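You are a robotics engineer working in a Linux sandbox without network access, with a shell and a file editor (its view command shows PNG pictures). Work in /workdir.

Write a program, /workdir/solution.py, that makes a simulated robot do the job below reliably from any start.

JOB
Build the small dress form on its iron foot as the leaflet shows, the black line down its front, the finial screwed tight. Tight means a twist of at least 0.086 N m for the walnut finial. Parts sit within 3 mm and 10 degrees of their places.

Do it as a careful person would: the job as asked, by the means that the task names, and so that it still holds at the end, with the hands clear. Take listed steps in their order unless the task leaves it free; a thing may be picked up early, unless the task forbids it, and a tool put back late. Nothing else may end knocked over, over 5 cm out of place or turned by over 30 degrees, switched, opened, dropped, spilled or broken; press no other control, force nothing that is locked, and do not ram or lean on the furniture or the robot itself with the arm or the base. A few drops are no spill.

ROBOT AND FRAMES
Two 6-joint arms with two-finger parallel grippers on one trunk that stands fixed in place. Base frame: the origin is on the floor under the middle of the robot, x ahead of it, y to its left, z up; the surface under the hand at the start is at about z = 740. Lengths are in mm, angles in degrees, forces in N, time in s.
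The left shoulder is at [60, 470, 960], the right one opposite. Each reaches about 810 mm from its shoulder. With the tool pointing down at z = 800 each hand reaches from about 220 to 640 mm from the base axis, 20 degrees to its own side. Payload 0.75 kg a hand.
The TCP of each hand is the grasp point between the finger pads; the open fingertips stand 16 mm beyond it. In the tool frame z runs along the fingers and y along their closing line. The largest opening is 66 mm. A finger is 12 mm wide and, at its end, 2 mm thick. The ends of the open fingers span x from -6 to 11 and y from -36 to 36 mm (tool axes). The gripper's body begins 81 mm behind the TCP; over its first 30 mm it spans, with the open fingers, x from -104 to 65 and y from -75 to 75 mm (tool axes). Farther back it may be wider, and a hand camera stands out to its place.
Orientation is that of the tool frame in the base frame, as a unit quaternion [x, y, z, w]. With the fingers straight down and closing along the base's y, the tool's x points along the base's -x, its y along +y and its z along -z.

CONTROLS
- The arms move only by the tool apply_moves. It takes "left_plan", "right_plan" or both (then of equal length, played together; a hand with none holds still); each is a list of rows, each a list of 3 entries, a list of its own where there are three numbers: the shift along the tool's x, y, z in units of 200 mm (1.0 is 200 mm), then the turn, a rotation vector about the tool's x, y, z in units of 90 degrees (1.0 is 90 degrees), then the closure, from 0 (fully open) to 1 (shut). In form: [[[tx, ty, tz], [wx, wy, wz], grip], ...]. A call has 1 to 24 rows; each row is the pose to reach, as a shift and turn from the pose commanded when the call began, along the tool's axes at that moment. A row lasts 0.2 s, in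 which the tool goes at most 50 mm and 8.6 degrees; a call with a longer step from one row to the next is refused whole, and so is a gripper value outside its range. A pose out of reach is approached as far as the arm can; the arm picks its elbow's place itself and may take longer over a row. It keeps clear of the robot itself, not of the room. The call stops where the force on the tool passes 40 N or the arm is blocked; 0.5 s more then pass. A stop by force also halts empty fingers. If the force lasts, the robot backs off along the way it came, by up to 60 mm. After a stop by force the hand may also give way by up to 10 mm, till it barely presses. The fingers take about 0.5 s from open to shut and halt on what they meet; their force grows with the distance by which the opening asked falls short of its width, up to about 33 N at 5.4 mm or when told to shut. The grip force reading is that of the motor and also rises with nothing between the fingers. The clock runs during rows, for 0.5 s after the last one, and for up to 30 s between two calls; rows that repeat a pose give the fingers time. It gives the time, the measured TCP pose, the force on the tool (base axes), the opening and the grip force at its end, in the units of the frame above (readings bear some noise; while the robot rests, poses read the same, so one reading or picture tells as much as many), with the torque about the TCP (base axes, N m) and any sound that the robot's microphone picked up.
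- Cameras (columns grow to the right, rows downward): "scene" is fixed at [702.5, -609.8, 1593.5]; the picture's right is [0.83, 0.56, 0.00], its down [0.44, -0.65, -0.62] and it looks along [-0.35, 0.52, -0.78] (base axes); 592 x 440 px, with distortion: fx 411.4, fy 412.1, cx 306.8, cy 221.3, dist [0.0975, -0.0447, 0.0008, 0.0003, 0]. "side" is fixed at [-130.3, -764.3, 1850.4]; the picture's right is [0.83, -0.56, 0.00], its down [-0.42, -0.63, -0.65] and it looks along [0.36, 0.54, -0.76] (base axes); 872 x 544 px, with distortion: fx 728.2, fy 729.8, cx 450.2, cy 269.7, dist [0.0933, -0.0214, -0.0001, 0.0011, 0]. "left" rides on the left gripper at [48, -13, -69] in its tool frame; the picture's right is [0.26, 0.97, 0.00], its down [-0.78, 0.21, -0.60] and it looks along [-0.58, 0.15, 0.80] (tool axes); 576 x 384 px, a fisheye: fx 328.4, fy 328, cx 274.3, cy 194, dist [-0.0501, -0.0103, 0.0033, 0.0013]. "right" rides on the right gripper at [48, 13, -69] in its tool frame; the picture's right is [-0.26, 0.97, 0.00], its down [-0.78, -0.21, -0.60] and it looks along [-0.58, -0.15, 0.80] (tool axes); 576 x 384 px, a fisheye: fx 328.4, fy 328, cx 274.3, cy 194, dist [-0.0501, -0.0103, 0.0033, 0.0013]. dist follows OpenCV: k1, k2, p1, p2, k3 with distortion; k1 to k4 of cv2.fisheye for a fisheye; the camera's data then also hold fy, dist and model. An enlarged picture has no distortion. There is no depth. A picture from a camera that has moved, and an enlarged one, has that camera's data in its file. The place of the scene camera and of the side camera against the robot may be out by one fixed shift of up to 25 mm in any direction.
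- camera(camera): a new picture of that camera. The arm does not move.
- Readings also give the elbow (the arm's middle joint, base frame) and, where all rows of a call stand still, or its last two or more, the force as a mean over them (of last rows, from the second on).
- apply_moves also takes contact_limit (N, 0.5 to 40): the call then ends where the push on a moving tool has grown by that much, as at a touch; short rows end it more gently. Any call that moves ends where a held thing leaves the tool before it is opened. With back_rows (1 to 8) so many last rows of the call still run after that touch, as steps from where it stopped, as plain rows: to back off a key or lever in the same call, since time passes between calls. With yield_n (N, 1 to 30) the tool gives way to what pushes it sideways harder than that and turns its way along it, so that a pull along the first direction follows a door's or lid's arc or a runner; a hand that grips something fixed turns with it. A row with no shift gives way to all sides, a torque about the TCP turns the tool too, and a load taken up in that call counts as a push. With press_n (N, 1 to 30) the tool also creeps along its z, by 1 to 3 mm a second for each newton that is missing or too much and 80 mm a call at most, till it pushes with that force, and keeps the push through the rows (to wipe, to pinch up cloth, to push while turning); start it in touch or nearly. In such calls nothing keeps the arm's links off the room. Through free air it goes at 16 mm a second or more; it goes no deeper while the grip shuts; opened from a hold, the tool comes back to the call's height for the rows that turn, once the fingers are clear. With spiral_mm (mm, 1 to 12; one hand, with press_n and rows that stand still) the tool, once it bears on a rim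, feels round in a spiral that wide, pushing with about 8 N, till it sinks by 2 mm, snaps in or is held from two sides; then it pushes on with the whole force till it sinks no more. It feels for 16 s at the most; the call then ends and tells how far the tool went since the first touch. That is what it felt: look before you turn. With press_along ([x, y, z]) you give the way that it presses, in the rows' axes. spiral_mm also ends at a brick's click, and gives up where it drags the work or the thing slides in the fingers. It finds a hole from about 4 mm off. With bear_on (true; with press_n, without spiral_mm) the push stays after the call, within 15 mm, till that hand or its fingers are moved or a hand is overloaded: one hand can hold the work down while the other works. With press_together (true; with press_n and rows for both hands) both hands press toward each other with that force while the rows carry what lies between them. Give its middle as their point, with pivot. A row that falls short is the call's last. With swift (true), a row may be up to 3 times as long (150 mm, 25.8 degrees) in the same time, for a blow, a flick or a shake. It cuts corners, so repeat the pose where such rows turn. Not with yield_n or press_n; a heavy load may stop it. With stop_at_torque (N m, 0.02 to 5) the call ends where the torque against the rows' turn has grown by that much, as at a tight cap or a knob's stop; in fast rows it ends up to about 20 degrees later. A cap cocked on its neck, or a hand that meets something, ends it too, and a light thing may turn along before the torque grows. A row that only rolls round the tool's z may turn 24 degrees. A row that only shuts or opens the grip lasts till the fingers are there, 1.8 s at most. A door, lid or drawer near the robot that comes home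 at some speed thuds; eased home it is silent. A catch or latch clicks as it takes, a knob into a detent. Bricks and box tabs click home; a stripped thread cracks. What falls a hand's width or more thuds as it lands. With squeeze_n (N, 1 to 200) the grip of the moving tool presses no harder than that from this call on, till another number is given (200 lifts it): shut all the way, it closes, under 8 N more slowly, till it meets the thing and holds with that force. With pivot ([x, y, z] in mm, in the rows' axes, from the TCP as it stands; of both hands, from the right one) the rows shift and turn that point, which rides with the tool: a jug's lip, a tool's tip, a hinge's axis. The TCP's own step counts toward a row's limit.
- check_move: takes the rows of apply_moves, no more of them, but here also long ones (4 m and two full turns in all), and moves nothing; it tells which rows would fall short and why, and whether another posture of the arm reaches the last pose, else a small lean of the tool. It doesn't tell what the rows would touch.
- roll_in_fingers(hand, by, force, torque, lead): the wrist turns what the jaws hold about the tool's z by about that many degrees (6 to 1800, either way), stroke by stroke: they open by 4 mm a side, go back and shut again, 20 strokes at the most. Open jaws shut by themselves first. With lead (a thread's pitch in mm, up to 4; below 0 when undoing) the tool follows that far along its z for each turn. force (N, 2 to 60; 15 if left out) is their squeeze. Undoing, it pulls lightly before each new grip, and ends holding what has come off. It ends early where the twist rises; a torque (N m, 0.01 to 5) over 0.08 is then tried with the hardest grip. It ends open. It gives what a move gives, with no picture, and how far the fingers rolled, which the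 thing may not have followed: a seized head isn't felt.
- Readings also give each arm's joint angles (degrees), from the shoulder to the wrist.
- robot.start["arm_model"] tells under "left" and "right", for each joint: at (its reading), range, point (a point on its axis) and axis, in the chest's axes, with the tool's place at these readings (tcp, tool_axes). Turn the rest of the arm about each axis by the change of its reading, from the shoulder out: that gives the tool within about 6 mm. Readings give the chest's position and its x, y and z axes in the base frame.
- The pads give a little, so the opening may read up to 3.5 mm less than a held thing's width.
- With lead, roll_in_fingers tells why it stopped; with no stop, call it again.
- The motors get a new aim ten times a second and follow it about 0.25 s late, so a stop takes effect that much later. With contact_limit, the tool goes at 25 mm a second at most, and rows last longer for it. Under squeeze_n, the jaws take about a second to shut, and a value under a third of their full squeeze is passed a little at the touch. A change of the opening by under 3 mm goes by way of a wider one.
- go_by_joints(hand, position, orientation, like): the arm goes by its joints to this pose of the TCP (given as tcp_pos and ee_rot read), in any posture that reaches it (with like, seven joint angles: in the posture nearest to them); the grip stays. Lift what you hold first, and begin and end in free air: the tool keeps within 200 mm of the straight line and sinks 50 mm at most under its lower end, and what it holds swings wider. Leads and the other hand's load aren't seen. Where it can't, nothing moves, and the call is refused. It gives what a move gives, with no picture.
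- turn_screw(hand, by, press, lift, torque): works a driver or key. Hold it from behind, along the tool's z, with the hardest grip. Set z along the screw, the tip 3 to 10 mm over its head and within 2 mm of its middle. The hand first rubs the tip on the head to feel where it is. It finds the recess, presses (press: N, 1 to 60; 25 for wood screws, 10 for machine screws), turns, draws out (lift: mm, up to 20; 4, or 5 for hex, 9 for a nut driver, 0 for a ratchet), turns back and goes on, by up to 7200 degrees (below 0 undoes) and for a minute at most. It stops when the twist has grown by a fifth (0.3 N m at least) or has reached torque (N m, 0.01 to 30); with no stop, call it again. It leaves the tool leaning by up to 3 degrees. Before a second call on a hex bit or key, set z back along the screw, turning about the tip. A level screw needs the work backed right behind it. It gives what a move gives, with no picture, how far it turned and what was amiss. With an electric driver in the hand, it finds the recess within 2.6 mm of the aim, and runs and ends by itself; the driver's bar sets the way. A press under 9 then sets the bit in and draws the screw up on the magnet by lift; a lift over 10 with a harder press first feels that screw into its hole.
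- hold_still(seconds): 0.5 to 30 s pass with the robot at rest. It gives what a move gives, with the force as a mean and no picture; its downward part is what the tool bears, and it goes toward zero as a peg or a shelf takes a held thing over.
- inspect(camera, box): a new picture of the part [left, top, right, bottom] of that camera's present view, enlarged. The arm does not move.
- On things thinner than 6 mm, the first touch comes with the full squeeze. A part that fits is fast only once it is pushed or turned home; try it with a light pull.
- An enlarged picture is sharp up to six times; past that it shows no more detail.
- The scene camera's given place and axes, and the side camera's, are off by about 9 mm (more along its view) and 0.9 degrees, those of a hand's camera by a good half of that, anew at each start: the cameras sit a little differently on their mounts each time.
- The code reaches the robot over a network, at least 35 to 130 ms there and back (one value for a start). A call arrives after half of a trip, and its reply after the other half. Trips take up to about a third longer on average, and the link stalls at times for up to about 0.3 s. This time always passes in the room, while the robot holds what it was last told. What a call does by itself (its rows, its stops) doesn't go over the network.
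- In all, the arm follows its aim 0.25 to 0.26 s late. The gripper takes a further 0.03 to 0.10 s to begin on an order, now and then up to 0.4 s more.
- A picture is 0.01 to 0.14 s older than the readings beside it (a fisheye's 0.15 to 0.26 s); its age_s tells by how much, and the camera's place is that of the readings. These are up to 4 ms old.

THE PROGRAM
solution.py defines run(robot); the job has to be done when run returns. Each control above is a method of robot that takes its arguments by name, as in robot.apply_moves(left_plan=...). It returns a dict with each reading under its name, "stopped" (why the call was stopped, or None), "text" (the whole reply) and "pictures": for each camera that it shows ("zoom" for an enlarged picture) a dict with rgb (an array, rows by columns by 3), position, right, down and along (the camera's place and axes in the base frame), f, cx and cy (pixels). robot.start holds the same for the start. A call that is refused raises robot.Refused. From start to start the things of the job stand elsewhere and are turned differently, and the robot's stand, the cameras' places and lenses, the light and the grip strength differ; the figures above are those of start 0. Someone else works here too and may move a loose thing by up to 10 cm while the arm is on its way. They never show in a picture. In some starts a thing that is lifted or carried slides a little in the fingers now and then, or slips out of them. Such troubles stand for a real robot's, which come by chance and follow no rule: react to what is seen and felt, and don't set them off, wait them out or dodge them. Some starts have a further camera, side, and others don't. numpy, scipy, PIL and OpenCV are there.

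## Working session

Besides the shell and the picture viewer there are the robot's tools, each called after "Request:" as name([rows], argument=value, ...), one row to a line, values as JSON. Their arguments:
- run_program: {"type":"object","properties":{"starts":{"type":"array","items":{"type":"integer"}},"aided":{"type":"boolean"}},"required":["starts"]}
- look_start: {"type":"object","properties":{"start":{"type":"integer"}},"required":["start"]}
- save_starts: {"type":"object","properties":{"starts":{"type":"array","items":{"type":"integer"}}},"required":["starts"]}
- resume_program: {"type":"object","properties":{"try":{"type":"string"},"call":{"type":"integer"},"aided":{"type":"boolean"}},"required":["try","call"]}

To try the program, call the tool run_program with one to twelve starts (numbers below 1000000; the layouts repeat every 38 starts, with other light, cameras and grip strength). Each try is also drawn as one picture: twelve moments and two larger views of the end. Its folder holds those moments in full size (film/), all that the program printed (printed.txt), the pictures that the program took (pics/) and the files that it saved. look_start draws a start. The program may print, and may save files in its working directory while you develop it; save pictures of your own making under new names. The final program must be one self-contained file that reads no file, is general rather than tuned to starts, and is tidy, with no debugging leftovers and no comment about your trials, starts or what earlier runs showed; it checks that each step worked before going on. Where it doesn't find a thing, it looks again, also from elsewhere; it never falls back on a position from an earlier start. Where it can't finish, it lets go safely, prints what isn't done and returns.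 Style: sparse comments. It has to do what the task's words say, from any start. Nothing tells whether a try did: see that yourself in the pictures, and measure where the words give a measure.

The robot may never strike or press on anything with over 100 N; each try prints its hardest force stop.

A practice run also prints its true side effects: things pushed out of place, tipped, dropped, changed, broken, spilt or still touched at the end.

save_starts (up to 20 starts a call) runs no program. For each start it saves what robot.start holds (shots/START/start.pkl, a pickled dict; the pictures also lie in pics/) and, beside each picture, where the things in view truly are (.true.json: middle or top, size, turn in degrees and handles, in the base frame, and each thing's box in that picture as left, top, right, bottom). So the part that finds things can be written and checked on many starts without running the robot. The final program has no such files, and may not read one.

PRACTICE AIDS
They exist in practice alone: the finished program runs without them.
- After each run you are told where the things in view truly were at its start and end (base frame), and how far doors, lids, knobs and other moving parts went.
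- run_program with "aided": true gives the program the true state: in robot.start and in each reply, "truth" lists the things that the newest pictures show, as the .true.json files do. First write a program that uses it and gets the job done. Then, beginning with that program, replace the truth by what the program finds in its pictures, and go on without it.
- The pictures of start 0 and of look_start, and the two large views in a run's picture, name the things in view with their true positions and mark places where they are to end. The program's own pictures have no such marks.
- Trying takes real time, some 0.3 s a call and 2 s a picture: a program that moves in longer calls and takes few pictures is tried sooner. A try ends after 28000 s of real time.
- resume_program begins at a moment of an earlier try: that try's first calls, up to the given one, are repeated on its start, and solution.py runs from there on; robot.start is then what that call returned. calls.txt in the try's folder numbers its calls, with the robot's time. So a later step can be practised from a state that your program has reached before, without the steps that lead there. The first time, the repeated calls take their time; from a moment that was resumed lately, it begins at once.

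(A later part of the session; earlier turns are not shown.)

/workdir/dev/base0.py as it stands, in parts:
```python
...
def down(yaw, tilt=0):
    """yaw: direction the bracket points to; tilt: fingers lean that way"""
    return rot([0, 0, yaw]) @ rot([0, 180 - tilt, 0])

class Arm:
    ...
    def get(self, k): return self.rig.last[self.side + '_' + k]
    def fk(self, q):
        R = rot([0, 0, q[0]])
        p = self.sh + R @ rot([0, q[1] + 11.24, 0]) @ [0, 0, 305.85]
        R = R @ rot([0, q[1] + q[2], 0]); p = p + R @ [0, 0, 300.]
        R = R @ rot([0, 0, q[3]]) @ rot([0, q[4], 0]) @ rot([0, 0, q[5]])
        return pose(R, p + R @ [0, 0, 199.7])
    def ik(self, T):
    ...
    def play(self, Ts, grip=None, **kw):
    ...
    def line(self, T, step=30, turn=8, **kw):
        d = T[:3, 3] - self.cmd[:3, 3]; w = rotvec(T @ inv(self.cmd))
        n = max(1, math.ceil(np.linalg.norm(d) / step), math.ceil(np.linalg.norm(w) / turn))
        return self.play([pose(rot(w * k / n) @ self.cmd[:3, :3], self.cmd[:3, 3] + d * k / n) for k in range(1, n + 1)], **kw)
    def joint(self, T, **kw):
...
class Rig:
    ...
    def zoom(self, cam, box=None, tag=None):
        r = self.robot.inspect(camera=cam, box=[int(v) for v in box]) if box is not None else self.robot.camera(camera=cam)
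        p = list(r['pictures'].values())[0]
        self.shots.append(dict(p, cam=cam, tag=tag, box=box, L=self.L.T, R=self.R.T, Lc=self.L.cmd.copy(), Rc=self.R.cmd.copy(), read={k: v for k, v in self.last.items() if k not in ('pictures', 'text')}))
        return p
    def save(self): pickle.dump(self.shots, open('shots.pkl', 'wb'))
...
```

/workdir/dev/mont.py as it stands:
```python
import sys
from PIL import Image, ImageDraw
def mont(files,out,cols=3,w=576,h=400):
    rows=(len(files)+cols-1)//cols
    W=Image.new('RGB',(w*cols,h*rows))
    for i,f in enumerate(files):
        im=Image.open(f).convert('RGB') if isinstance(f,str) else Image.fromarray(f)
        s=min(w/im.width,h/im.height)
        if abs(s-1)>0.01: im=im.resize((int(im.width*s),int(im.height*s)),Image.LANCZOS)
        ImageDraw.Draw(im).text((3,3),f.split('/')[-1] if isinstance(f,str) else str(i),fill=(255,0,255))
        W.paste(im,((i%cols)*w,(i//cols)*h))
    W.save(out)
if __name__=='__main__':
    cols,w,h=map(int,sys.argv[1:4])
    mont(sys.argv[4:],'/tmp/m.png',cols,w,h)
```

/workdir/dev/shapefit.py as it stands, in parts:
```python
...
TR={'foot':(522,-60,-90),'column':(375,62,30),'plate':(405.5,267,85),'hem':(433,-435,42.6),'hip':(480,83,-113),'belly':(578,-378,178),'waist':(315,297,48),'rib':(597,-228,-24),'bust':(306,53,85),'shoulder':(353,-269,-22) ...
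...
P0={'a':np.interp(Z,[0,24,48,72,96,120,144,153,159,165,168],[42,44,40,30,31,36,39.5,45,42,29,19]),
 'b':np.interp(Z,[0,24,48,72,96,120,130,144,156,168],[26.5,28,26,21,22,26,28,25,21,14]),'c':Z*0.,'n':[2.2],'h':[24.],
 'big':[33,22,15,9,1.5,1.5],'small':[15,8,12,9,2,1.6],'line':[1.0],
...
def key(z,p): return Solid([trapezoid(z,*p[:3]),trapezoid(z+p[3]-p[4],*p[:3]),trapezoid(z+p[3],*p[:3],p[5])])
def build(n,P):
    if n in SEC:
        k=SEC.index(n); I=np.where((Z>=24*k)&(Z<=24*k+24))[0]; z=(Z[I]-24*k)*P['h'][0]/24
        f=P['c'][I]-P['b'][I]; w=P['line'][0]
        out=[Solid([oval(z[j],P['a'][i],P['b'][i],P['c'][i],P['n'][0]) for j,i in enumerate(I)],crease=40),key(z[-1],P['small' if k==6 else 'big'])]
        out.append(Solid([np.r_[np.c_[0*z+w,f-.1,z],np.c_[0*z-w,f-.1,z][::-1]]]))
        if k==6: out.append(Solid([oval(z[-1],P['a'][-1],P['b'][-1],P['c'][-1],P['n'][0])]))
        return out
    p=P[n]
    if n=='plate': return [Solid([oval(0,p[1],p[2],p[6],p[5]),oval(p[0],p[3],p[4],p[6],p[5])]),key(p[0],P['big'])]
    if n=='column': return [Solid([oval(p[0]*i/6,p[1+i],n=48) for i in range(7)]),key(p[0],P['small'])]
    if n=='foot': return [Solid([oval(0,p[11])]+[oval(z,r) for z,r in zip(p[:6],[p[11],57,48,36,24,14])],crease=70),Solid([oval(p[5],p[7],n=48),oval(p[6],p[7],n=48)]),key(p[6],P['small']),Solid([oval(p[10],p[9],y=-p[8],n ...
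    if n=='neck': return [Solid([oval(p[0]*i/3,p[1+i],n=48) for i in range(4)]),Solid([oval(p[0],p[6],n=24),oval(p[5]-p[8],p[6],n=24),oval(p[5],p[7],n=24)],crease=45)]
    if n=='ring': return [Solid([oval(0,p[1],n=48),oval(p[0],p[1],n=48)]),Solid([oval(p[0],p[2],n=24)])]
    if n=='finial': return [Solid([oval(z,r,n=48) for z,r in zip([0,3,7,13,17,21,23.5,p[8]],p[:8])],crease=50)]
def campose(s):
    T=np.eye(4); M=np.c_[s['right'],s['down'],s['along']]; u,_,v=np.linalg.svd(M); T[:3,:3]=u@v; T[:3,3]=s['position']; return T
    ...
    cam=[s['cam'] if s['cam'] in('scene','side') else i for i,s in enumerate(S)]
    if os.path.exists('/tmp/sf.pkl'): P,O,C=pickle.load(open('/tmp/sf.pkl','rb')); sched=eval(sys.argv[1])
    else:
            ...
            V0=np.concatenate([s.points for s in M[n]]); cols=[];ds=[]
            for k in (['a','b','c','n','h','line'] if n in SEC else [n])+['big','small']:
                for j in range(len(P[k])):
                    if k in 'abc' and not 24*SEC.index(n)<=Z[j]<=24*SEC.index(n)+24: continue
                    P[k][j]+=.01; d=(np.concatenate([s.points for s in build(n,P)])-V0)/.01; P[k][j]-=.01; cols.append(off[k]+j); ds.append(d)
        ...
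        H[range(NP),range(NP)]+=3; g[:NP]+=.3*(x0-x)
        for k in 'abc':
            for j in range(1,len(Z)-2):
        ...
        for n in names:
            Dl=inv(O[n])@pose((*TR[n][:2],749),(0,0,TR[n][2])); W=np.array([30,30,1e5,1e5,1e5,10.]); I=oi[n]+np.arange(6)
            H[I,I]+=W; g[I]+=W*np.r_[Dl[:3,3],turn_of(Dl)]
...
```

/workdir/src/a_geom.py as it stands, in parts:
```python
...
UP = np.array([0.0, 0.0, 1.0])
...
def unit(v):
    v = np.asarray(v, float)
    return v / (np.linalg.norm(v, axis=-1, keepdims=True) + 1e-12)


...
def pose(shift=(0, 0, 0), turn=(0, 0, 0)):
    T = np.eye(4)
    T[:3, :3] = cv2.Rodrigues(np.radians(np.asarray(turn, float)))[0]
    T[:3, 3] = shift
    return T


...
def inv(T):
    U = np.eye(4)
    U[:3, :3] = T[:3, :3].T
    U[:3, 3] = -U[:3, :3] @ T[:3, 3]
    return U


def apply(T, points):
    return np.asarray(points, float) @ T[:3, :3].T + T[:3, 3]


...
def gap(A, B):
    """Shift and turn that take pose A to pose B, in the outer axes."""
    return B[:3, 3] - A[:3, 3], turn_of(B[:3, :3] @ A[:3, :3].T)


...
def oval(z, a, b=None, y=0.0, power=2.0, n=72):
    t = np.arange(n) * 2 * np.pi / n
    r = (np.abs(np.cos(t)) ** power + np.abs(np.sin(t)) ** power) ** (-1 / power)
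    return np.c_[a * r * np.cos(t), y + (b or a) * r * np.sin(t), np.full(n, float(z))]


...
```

View /tmp/m.png

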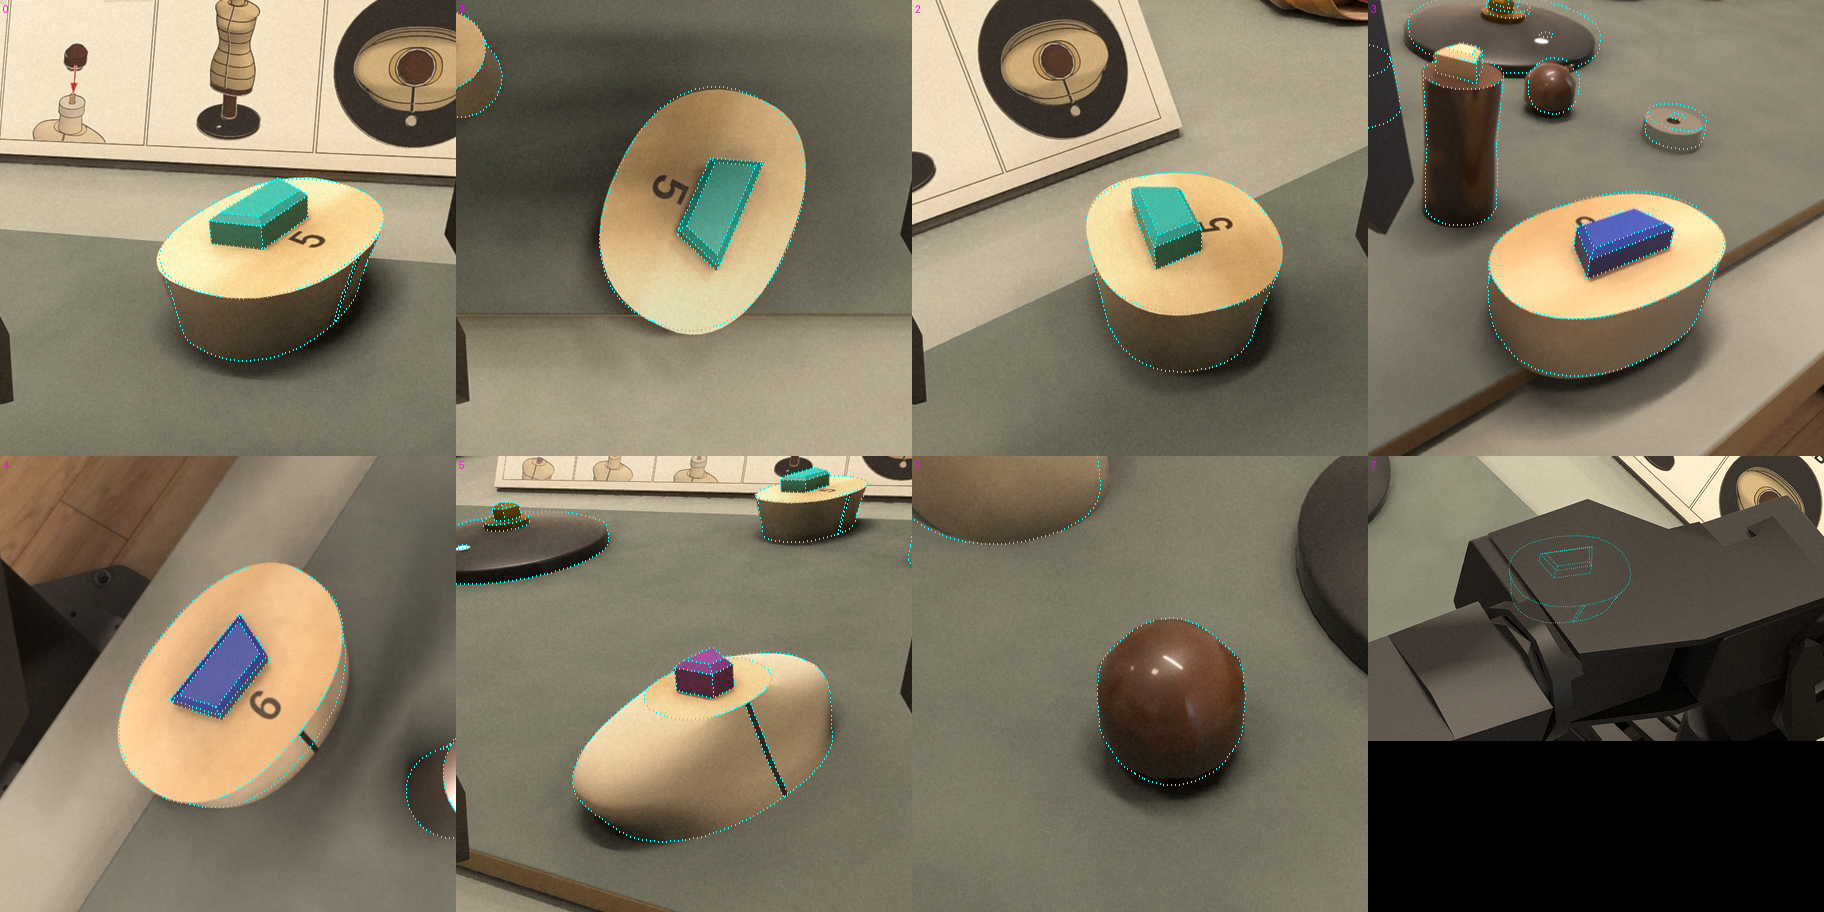

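```bash
cd /workdir && python3 - <<'EOF'
import re,pickle,numpy as np
s=open('dev/shapefit.py').read()
s=s.replace("def build(n,P):","""def torso(z,a,b,c,pw,g=0,ph=30,sg=15):
    r=oval(z,a,1,0,pw); r[:,1]*=np.where(r[:,1]<0,b-c,b+c)
    t=np.degrees(np.arctan2(abs(r[:,0]),-r[:,1])); r[:,:2]+=unit(r[:,:2])*(g*(np.exp(-((t-ph)/sg)**2)+np.exp(-((t+ph)/sg)**2)))[:,None]
    return r
def build(n,P):""")
s=s.replace("f=P['c'][I]-P['b'][I]; w","RR=np.array([torso(z[j],P['a'][i],P['b'][i],P['c'][i],P['n'][0],P['g'][i],*(P['lobe']*10)) for j,i in enumerate(I)]); f=RR[:,54,1]; w")
s=s.replace("[oval(z[j],P['a'][i],P['b'][i],P['c'][i],P['n'][0]) for j,i in enumerate(I)]","RR").replace("[oval(z[-1],P['a'][-1],P['b'][-1],P['c'][-1],P['n'][0])]","RR[-1:]")
s=s.replace("'n':[2.2],","'n':[2.3],'g':3.5*np.exp(-((Z-127)/13)**2),'lobe':[3.3,1.8],")
s=s.replace("['a','b','c','n','h','line']","['a','b','c','g','lobe','n','h','line']").replace("if k in 'abc' and","if k in 'abcg' and").replace("for k in 'abc':","for k in 'abcg':")
s=s.replace("oval(0,p[1],p[2],p[6],p[5]),oval(p[0],p[3],p[4],p[6],p[5])","torso(0,p[1],p[2],p[6],p[5]),torso(p[0],p[3],p[4],p[6],p[5])")
s=s.replace("(0,0,TR[n][2])); W","(0,0,TR[n][2]))@pose((0,-(M[n][0].points[:,1].max()+M[n][0].points[:,1].min())/2,0)); W")
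open('dev/shapefit.py','w').write(s)
P,O,C=pickle.load(open('/tmp/sf.pkl','rb'))
Z=np.r_[np.arange(0,144,6),np.arange(144,169,3)]
P['g']=3.5*np.exp(-((Z-127)/13)**2);P['lobe']=np.array([3.3,1.8]);pickle.dump((P,O,C),open('/tmp/sf.pkl','wb'))
EOF
python3 dev/shapefit.py "[(10,1,0),(8,1,0),(14,0,1),(14,0,1),(12,0,1),(10,1,1),(8,1,1),(8,1,1),(6,1,1),(6,1,1),(4,1,1),(4,1,1),(3,1,1),(3,1,1),(3,1,1),(3,1,1)]" | tail -34
cat > /tmp/k.py <<'EOF'
import sys; sys.path.insert(0,'/workdir/dev')
from shapefit import *
S=pickle.load(open('/workdir/runs/004_start0/shots.pkl','rb')); P,O,C=pickle.load(open('/tmp/sf.pkl','rb'))
for side in('right','left'):
    I=[i for i,s in enumerate(S) if s['cam']==side]; K=side[0].upper()
    X0=inv(S[I[0]][K])@campose(S[I[0]]); print(X0)
    def f(x):
        X=pose(x[:3],x[3:6])@X0
        return np.concatenate([np.concatenate(gap(S[i][K],C[i]@inv(X)))*[1,1,1,3,3,3] for i in I])
    r=least_squares(f,np.zeros(6)+.01,loss='soft_l1',diff_step=1e-3); print(r.x); E=r.fun.reshape(-1,6)/[1,1,1,3,3,3]; print(E.std(0))
    for i,e in list(zip(I,E))[:18]: print(S[i]['tag'],S[i]['read'][side+'_joint angles'],e)
EOF
python3 /tmp/k.py
```

```text
3 0.864
a [41.99 42.92 43.54 43.89 43.99 43.57 42.62 41.43 40.05 38.17 35.84 33.5  31.54 30.09 29.5  29.95 31.04 32.17 33.41 34.76 35.99 36.9  37.63 38.26 39.57 41.28 43.33 44.83
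 44.61 42.93 39.16 31.33 18.98]
b [26.46 27.11 27.53 27.83 28.02 27.84 27.35 26.73 26.05 25.05 23.81 22.64 21.76 21.16 20.98 21.25 21.81 22.66 23.71 24.75 25.61 26.29 26.53 25.87 25.29 24.01 22.88 21.79
 20.74 19.5  18.03 16.34 14.61]
c [ 1.52  1.82  1.99  2.06  2.02  1.88  1.63  1.33  1.01  0.68  0.35  0.07 -0.18 -0.43 -0.68 -0.93 -1.23 -1.63 -2.1  -2.59 -3.03 -3.36 -3.35 -2.78 -1.7  -0.76 -0.08  0.42
  0.77  0.99  1.03  0.86  0.44]
n [2.33]
h [24.01]
big [31.9  21.94 13.94  8.99  1.93  1.74]
small [15.07  8.01 11.05  9.09  1.92  1.78]
line [0.93]
plate [12.96 41.61 25.51 41.95 26.51  2.33  1.57]
column [54.96 13.4  13.28 12.94 12.36 12.67 13.22 13.53]
foot [ 7.26  9.08 12.4  13.5  15.3  16.27 20.   13.55 39.98  4.05 14.32 60.04]
neck [20.02 13.56 12.82 12.45 12.59 39.98  2.93  1.99  1.57]
ring [ 9.95 14.53  3.49]
finial [ 8.93 10.86 12.67 12.8  12.51  9.54  7.15  1.98 24.95]
g [ 0.02  0.1   0.12  0.07  0.03  0.04  0.06  0.06  0.07  0.1   0.11  0.11  0.12  0.15  0.18  0.16  0.05  0.07  0.28  0.65  1.25  2.14  2.56  1.67  0.06  0.47  0.46  0.22
  0.05  0.03  0.06  0.03 -0.09]
lobe [2.69 3.66]
foot [ 0.03 -0.15] -0.1 [0.97 0.92 0.88 0.95 0.86 0.93]
column [ 0.08 -0.06] -0.1 [0.88 0.87 0.88 0.84 0.84 0.83 0.89 0.92]
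plate [ 1.63 -0.15] -0.2 [0.81 0.85 0.87 0.92 0.83 0.98 0.94 0.84]
hem [ 0.98 -1.06] -0.1 [0.96 0.89 0.93 0.92 0.87 0.92 0.96 0.96]
hip [-1.91  0.93] 0.0 [0.92 0.95 0.94 0.92 0.96 0.94 0.93]
belly [0.01 0.98] -0.1 [0.95 0.2  0.94 0.96 0.96 0.87 0.97 0.95]
waist [-0.84  0.8 ] 0.1 [0.95 0.88 0.94 0.87 0.89 0.75 0.92 0.96]
rib [1.97 3.02] 0.2 [0.87 0.03 0.96 0.89 0.97 0.92 0.92]
bust [-4.91 -0.04] -0.3 [0.83 0.9  0.95 0.89 0.88 0.91 0.95 0.93]
shoulder [0.98 1.95] -0.4 [0.93 0.28 0.92 0.89 0.92 0.96 0.67 0.93]
neck [-0.05 -0.  ] 0.0 [0.95 0.16 0.96 0.96 0.94 0.9  0.96 0.94]
ring [ 0.06 -0.05] 0.0 [0.93 0.85 0.88 0.93 0.92 0.72 0.86 0.92]
finial [ 0.07 -0.06] -0.0 [0.78 0.82 0.74 0.64 0.67 0.69 0.65]
[[ -0.26  -0.77  -0.58  49.25]
 [  0.97  -0.21  -0.15  12.72]
 [ -0.    -0.6    0.8  -70.2 ]
 [  0.     0.     0.     1.  ]]
[-1.68  3.41 -0.08  0.06  0.2  -4.59]
[2.33 1.46 1.34 0.55 1.23 2.17]
hem [10.4, -0.5, 0.0, 151.7, -25.2, 3.7, 29.7] [ 1.22  0.87 -2.26 -0.17 -0.36  0.86]
hem [-4.4, 15.8, 0.0, 111.6, 0.8, 52.3, -110.5] [ 1.67 -0.19 -2.99 -0.73  0.19  0.11]
hem [13.5, 19.8, 0.0, 104.5, 0.5, 55.1, 107.8] [-1.44  0.74  1.32 -1.17 -0.35  0.17]
hem [5.9, 5.8, 0.0, 126.5, -15.2, 23.5, -151.9] [ 2.2   3.49  0.81 -0.57 -0.29  0.24]
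hem [-16.9, 8.1, 0.0, 133.8, 34.6, 36.6, -100.5] [ 0.02  0.33 -0.79 -0.6   0.21  0.62]
hem [29.3, 11.8, 0.0, 127.3, -31.3, 38.7, 98.8] [ 0.29  0.22  1.4  -0.63 -0.88  0.19]
belly [12.8, 19.0, 0.0, 119.5, -2.2, 16.2, 4.3] [ 0.45  1.11  0.91 -0.42 -0.38  0.25]
belly [3.3, 40.9, 0.0, 67.6, 0.6, 71.2, -107.1] [ 2.21  0.34  0.54 -0.96 -0.24 -0.19]
belly [16.0, 48.2, 0.0, 53.9, 0.4, 77.7, 105.6] [-1.53  1.12 -0.13 -1.39 -0.51 -0.38]
belly [10.6, 28.8, 0.0, 89.1, -9.8, 38.0, -158.2] [ 2.35  3.43  1.28 -0.8  -0.21 -0.03]
belly [-4.3, 28.0, 0.0, 100.1, 26.2, 46.0, -82.0] [ 0.15  0.04 -0.15 -0.62  0.15  0.18]
belly [26.3, 32.0, 0.0, 92.1, -23.9, 49.6, 81.1] [-0.12  0.31  2.31 -0.71 -0.81  0.2 ]
neck [20.3, 22.7, 0.0, 113.9, -2.0, 17.8, 3.1] [ 0.26  1.04 -0.43 -0.47 -0.43  0.32]
neck [14.4, 41.6, 0.0, 71.9, 0.4, 66.3, -104.5] [-2.2  -0.91 -0.05 -0.96 -0.18 -6.55]
neck [22.2, 45.5, 0.0, 64.6, 0.2, 69.6, 103.5] [ 0.86  0.35 -0.15 -1.23 -0.54 -4.2 ]
neck [20.0, 30.3, 0.0, 94.5, -12.6, 31.4, -154.3] [ 1.77  2.01  1.   -0.46 -0.14 -6.75]
neck [7.4, 31.2, 0.0, 96.7, 25.4, 44.9, -78.4] [-2.42  2.1   0.66 -0.56 -0.17 -3.27]
neck [31.0, 33.7, 0.0, 91.9, -24.3, 47.0, 78.2] [-0.25  0.33  1.79 -0.59 -1.    0.09]
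[[  0.25  -0.78  -0.58  48.09]
 [  0.97   0.2    0.15 -11.69]
 [  0.    -0.6    0.8  -68.7 ]
 [  0.     0.     0.     1.  ]]
[-2.69  0.67 -1.28  0.15 -0.63 -4.55]
[1.26 1.07 1.06 0.47 0.59 0.41]
waist [40.6, -13.2, 0.0, 164.2, -42.2, 3.9, 48.6] [ 0.1  -1.03 -1.32  0.29  0.04 -0.3 ]
waist [43.8, 9.0, 0.0, 119.6, 0.4, 50.6, 109.0] [ 0.18  0.24  1.07  1.27 -0.85  0.09]
waist [22.5, 4.6, 0.0, 126.2, 0.8, 48.3, -111.9] [ 1.79 -0.03  1.74  1.76 -0.56  0.05]
waist [27.1, -4.7, 0.0, 138.0, 23.8, 24.0, 138.4] [-1.46 -3.11 -0.08  0.82 -0.2  -0.6 ]
waist [64.3, 2.4, 0.0, 139.7, -33.2, 37.9, 106.5] [ 1.77 -1.29  1.76  0.33 -1.16 -0.02]
waist [5.4, -1.7, 0.0, 145.9, 35.9, 36.7, -108.3] [-1.93  0.24  0.45  1.21  0.5  -0.59]
plate [34.1, 2.4, 0.0, 146.2, -10.6, 5.6, 13.9] [-0.28 -1.22  0.62  0.31 -0.03 -0.44]
plate [37.8, 23.8, 0.0, 97.1, 0.5, 58.4, 106.8] [-0.29 -0.6   1.28  1.53 -0.86  0.33]
plate [21.3, 19.3, 0.0, 105.0, 0.9, 54.8, -109.5] [ 1.78 -0.21  0.16  1.59 -0.28  0.31]
plate [25.0, 10.6, 0.0, 118.8, 19.7, 27.6, 144.3] [-1.34 -3.61  0.34  1.02  0.04 -0.17]
plate [52.7, 14.7, 0.0, 122.2, -30.6, 40.1, 95.7] [ 1.51 -2.02  1.38  0.68 -1.3   0.32]
plate [9.9, 10.9, 0.0, 128.8, 33.3, 37.6, -97.1] [-0.96 -1.15  0.57  1.43  0.4  -0.41]
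hip [44.8, 21.0, 0.0, 108.1, -2.1, 25.2, 3.9] [-0.64 -0.78  0.3   0.94 -0.34 -0.04]
hip [36.3, 52.2, 0.0, 44.8, 0.4, 82.3, -106.2] [ 1.6  -0.31  1.56  1.71 -1.17  1.03]
hip [39.1, 38.1, 0.0, 71.0, 10.7, 46.9, 155.9] [-1.54 -2.95 -0.61  1.01 -0.47  0.47]
hip [57.4, 37.0, 0.0, 78.1, -21.4, 57.0, 75.1] [ 0.48 -1.27  1.43  0.78 -1.3   0.61]
hip [29.5, 32.4, 0.0, 86.7, 22.6, 53.0, -75.5] [-0.23 -0.22 -1.7   1.82 -0.22  0.09]
column [55.0, 13.1, 0.0, 121.2, -3.3, 20.1, 5.1] [-0.73 -0.56 -0.98  0.79 -0.45 -0.15]
```

```bash
cd /workdir && cp /tmp/sf.pkl dev/sf.pkl && cat > dev/kin.py <<'EOF'
import sys; sys.path.insert(0,'/workdir/dev')
from shapefit import *
S=pickle.load(open('/workdir/runs/004_start0/shots.pkl','rb')); P,O,C=pickle.load(open('/workdir/dev/sf.pkl','rb'))
def chain(q,sg):
    F=[];T=pose((60,-470*sg,960),(0,0,q[0]));F.append((T[:3,3],T[:3,2]))
    T=T@pose(turn=(0,q[1],0));F.append((T[:3,3],T[:3,1]))
    T=T@pose((59.6,0,300),(0,q[2],0));F.append((T[:3,3],T[:3,1]))
    T=T@pose((0,0,300),(0,0,q[3]));F.append((T[:3,3],T[:3,2]))
    T=T@pose(turn=(0,q[4],0));F.append((T[:3,3],T[:3,1]))
    T=T@pose((0,0,199.7),(0,0,q[5]));F.append((T[:3,3],T[:3,2]))
    return T,F
def grav(q,sg):
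    T,F=chain(q,sg); M=[(1,.8,(F[1][0]*.3+F[2][0]*.7)),(2,.75,(F[2][0]*.4+F[3][0]*.6)),(5,.75,apply(T,(-10,0,-115)))]
    return np.array([sum(m*9.81e-3*np.cross(p-F[j][0],-UP)@F[j][1] for k,m,p in M if k>=j) for j in range(6)])
for side in('right','left'):
    sg=1 if side=='right' else -1
    I=[i for i,s in enumerate(S) if s['cam']==side and s['tag'] not in('neck','ring','finial')]; K=side[0].upper()
    X0=inv(S[I[0]][K])@campose(S[I[0]])
    Q=np.array([np.array(S[i]['read'][side+'_joint angles'])[[0,1,3,4,5,6]]*[sg,1,1,sg,1,sg] for i in I]); G=np.array([grav(q,sg) for q in Q])
    print('fk err',np.array([np.concatenate(gap(chain(q,sg)[0],S[i][K])) for q,i in zip(Q,I)]).std(0),'G',G.mean(0),G.std(0))
    for mode in (0,1):
        def f(x):
            X=pose(x[:3],x[3:6])@X0
            return np.concatenate([np.concatenate(gap(S[i][K]@inv(chain(q,sg)[0])@chain(q+x[6:12]+mode*x[12:18]*g,sg)[0],C[i]@inv(X)))*[1,1,1,3,3,3] for i,q,g in zip(I,Q,G)]+[x*np.r_[[.02]*3,[.5]*3,[.05]*12]])
        r=least_squares(f,np.zeros(18)+.01,loss='soft_l1',f_scale=.5,jac='3-point'); print(side,mode,r.x.reshape(3,6)); E=r.fun[:-18].reshape(-1,6)/[1,1,1,3,3,3]; print(E.std(0),np.median(abs(E),0)*1.48)
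    for i,e,q in list(zip(I,E,Q))[:14]:
        T,F=chain(q,sg); J=np.array([np.r_[np.radians(np.cross(a,T[:3,3]-p)),a] for p,a in F]).T
        print(S[i]['tag'],q,e,np.linalg.solve(J,e))
EOF
python3 dev/kin.py
```

```text
fk err [0.26 0.28 0.31 0.05 0.07 0.06] G [0.   6.42 2.93 0.01 0.09 0.  ] [0.   1.89 0.47 0.13 0.13 0.  ]
right 0 [[-1.17  1.62  1.55  0.06  0.08 -0.03]
 [ 0.49 -0.18 -0.12 -1.26  0.18 -3.45]
 [ 0.    0.    0.    0.    0.    0.  ]]
[1.67 0.52 0.91 0.21 0.33 0.62] [0.66 0.36 0.8  0.17 0.13 0.11]
right 1 [[-1.17  1.63  1.45  0.06  0.08 -0.03]
 [ 0.49 -0.24  0.08 -1.26  0.2  -3.46]
 [ 0.    0.01 -0.08 -0.06 -0.16 -0.44]]
[1.58 0.54 0.92 0.21 0.34 0.62] [0.57 0.29 0.79 0.17 0.14 0.11]
hem [ 10.4  -0.5 151.7 -25.2   3.7  29.7] [ 0.56  0.46 -1.74 -0.03 -0.04  0.29] [ 0.01  0.53 -0.03 -2.36 -0.54  2.1 ]
hem [  -4.4   15.8  111.6    0.8   52.3 -110.5] [-0.55  0.24 -3.12  0.14  0.17 -0.04] [-0.04  0.37  0.17  0.17 -0.36 -0.11]
hem [ 13.5  19.8 104.5   0.5  55.1 107.8] [-0.32  0.01  1.11 -0.07 -0.02  0.07] [ 0.04 -0.17  0.02 -0.08  0.15  0.02]
hem [   5.9    5.8  126.5  -15.2   23.5 -151.9] [-0.25  0.39 -0.17 -0.11 -0.1  -0.07] [ 0.17 -0.02  0.12 -0.61 -0.11  0.74]
hem [ -16.9    8.1  133.8   34.6   36.6 -100.5] [-0.36  0.2   0.39 -0.24 -0.14  0.1 ] [ 0.14 -0.22  0.18 -0.17 -0.23  0.09]
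hem [ 29.3  11.8 127.3 -31.3  38.7  98.8] [-0.25  0.11  0.67 -0.08  0.01 -0.16] [ 0.09 -0.07 -0.06  0.03  0.26  0.14]
belly [ 12.8  19.  119.5  -2.2  16.2   4.3] [-0.22  0.14  0.87 -0.12 -0.03 -0.18] [ 0.14 -0.15  0.02 -0.87  0.15  1.07]
belly [   3.3   40.9   67.6    0.6   71.2 -107.1] [ 0.01  0.   -0.05  0.1  -0.11  0.02] [-0.04 -0.08  0.16  0.1  -0.2  -0.09]
belly [ 16.   48.2  53.9   0.4  77.7 105.6] [-0.06 -0.03 -0.77 -0.12 -0.06 -0.03] [ 0.05  0.    0.15 -0.14 -0.17  0.11]
belly [  10.6   28.8   89.1   -9.8   38.  -158.2] [ 0.32 -0.19 -0.24 -0.2   0.06 -0.08] [ 0.06  0.12 -0.18 -0.32  0.19  0.29]
belly [ -4.3  28.  100.1  26.2  46.  -82. ] [-0.61 -0.41  0.72  0.02 -0.08 -0.11] [-0.06 -0.22  0.23  0.07 -0.09 -0.04]
belly [ 26.3  32.   92.1 -23.9  49.6  81.1] [-0.34 -0.1   0.87 -0.    0.12  0.09] [-0.02 -0.12 -0.01  0.16  0.17 -0.27]
rib [ 26.7  27.2 104.3  -1.9  23.2   3.8] [-0.33  0.19  1.22 -0.2   0.08  0.07] [ 0.09 -0.14 -0.11 -0.32  0.41  0.26]
rib [  18.3   61.3   32.2    0.2   88.  -105.9] [ 0.67  0.01  0.48  0.06 -0.01  0.11] [-0.04  0.26 -0.61  0.05  0.32 -0.14]
fk err [0.21 0.23 0.26 0.07 0.07 0.07] G [0.   5.99 2.92 0.01 0.08 0.  ] [0.   1.78 0.42 0.13 0.13 0.  ]
left 0 [[-2.17  1.71 -1.38  0.02 -0.51 -0.05]
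 [-0.67  0.24 -0.43  2.06  0.45 -6.52]
 [ 0.    0.    0.    0.    0.    0.  ]]
[0.56 0.5  0.9  0.13 0.14 0.1 ] [0.59 0.62 0.95 0.14 0.14 0.1 ]
left 1 [[-2.3   1.65 -1.17  0.02 -0.52 -0.05]
 [-0.67 -0.06  0.17  2.06  0.5  -6.53]
 [-0.    0.05 -0.22  0.12  0.05  0.55]]
[0.36 0.47 0.94 0.14 0.14 0.1 ] [0.41 0.51 0.79 0.14 0.14 0.11]
waist [-40.6 -13.2 164.2  42.2   3.9 -48.6] [-0.48 -0.65 -1.64 -0.22  0.26  0.11] [ 0.04  0.59  0.04  2.71 -0.61 -2.95]
waist [ -43.8    9.   119.6   -0.4   50.6 -109. ] [-0.25 -0.29  0.43  0.02 -0.09  0.  ] [-0.11 -0.08  0.01  0.1   0.01 -0.18]
waist [-22.5   4.6 126.2  -0.8  48.3 111.9] [-0.81 -0.91  1.    0.26  0.01  0.03] [-0.37 -0.14 -0.06  0.34  0.3  -0.62]
waist [ -27.1   -4.7  138.   -23.8   24.  -138.4] [-0.08 -0.36 -0.4   0.29 -0.39 -0.13] [-0.34 -0.01  0.13  0.79 -0.49 -0.68]
waist [ -64.3    2.4  139.7   33.2   37.9 -106.5] [ 0.03  0.14 -0.16  0.11  0.08  0.14] [ 0.03  0.09 -0.1  -0.15  0.15  0.06]
waist [ -5.4  -1.7 145.9 -35.9  36.7 108.3] [-0.64 -0.53  1.42  0.14 -0.19 -0.02] [-0.28 -0.51  0.14  0.34 -0.01 -0.57]
plate [-34.1   2.4 146.2  10.6   5.6 -13.9] [ 0.5   0.05  0.97 -0.26 -0.14  0.04] [ 0.17 -0.19  0.06 -1.61 -0.16  1.66]
plate [ -37.8   23.8   97.1   -0.5   58.4 -106.8] [-0.31 -0.83  1.05  0.06 -0.16  0.02] [-0.18 -0.11 -0.06  0.17  0.08 -0.29]
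plate [-21.3  19.3 105.   -0.9  54.8 109.5] [-0.59 -0.66 -0.17 -0.08  0.29  0.12] [-0.03  0.1  -0.12 -0.21  0.26 -0.03]
plate [ -25.    10.6  118.8  -19.7   27.6 -144.3] [ 0.05 -0.32  0.53  0.36 -0.14  0.16] [-0.28 -0.07 -0.08  1.2  -0.03 -1.34]
plate [-52.7  14.7 122.2  30.6  40.1 -95.7] [ 0.13 -0.65 -0.36  0.14 -0.11  0.35] [-0.17  0.24 -0.24  0.2   0.29 -0.6 ]
plate [ -9.9  10.9 128.8 -33.3  37.6  97.1] [ 0.14 -1.29  1.94  0.23 -0.21  0.06] [-0.4  -0.39 -0.03  0.54 -0.06 -0.9 ]
hip [-44.8  21.  108.1   2.1  25.2  -3.9] [-0.23  0.7   0.48  0.09  0.04  0.01] [ 0.03 -0.13  0.07  0.04  0.15  0.  ]
hip [-36.3  52.2  44.8  -0.4  82.3 106.2] [ 0.15 -0.07  2.1  -0.04  0.03 -0.08] [ 0.02 -0.03 -0.35 -0.05  0.38  0.11]
```

```bash
cd /workdir && cat > dev/e3.py <<'EOF'
def run(robot):
    g=Rig(robot); s=robot.start; rng=np.random.default_rng(1)
    log=[]
    def tiles(cam):
        c=s['pictures'][cam]; H,W=c['rgb'].shape[:2]
        g.zoom(cam,[0,0,W,H],'wide')
        y0=(s['left_tcp_pos'][1]+s['right_tcp_pos'][1])/2+20
        for y in (-375,-125,125,375):
            for x in (345,555):
                P=np.array([[x+a*140,y0+y+b*160,z] for a in(-1,1) for b in(-1,1) for z in(745,790)])-c['position']
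                u=c['cx']+c['f']*(P@c['right'])/(P@c['along']); v=c['cy']+c['f']*(P@c['down'])/(P@c['along'])
                k=.85; m=u.mean(),v.mean(); u=m[0]+(u-m[0])*k; v=m[1]+(v-m[1])*k
                b=[max(0,u.min()),max(0,v.min()),min(W,u.max()),min(H,v.max())]
                if b[2]-b[0]>30 and b[3]-b[1]>30: g.zoom(cam,b,'tile')
    def both(TL,TR):
        g.L.joint(TL); g.R.joint(TR)
    if s['left_tcp_pos']==[340.8,91.9,1021.4]:
        a,b=g.R,g.L
        off=np.array([.49,-.18,-.12,-1.26,.18,-3.45])
        def go(T,n=2,**kw):
            q=a.ik(T)-off; a.joint(a.fk(q))
            for i in range(n): a.joint(a.fk(a.ik(a.cmd)+q-a.ik(a.T)))
        b.joint(pose(down(-70,50),[300,60,1000]))
        for n,p,yaw in (('neck',(551,-305,768),20),('waist',None,0),('rib',(597,-228,772),-24),('finial',(427,-23,770),50),('shoulder',(353,-269,769),-22)):
            if p is None: continue
            T=pose(down(yaw),p); U=T.copy(); U[2,3]+=70; V=T.copy(); V[2,3]+=25
            go(U,0); go(V,1); D=a.cmd.copy(); D[2,3]-=25; a.line(D,step=8)
            a.play([D],grip=1); print(n,a.get('width'),a.get('grip_force'),a.T[:3,3]); g.zoom('right',[150,0,420,270],'held'+n)
            a.joint(U); print(a.get('width'))
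            a.joint(pose(down(70,100),[330,-70,1000])); g.zoom('left',[190,60,370,300],'under'+n); g.zoom('right',[150,0,420,270],'held'+n)
            if n in('finial','shoulder'):
                for y in (0,90):
                    a.joint(pose(down(y+10,0),[330,-110,1020])); g.zoom('left',[190,60,370,300],'side'+n)
            a.joint(U); a.line(D,step=10); a.play([D],grip=0); a.line(U)
        b.joint(pose(down(-85,55),[330,200,1020]))
        for y in (0,90,180):
            a.joint(pose(down(y,0),[330,-230,930])); g.zoom('left',[170,30,390,350],'gripper')
    else:
        tiles('scene')
        for a in (g.L,g.R): g.zoom(a.side,[100,70,460,384],'fingers')
        for y in (130,380):
            both(pose(down(170,-33),[430,y,1070]),pose(down(190,-33),[430,-y,1070]))
            for a in (g.L,g.R): g.zoom(a.side,[120,10,440,374],'swath')
        both(pose(down(170,-33),[430,400,1070]),pose(down(0,0),[430,-250,900]))
        a=g.R
        q=a.ik(a.cmd)
        for i in range(14):
            qq=q+rng.uniform(-1.5,1.5,6)*(1 if i<10 else .6)
            a.play([a.fk(qq)]*(1+i%2),grip=(0,.3,.6,1)[min(i,3)]); log.append((a.ik(a.cmd),a.ik(a.T),a.T,a.get('wrist_force'),a.get('wrist_torque'),a.get('joint angles')))
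            if i<4: g.zoom('right',[100,70,460,384],'fingers')
        pickle.dump(log,open('log.pkl','wb'))
    g.save()
EOF
cat dev/base0.py dev/e3.py > solution.py
```

```text
(no output)
```

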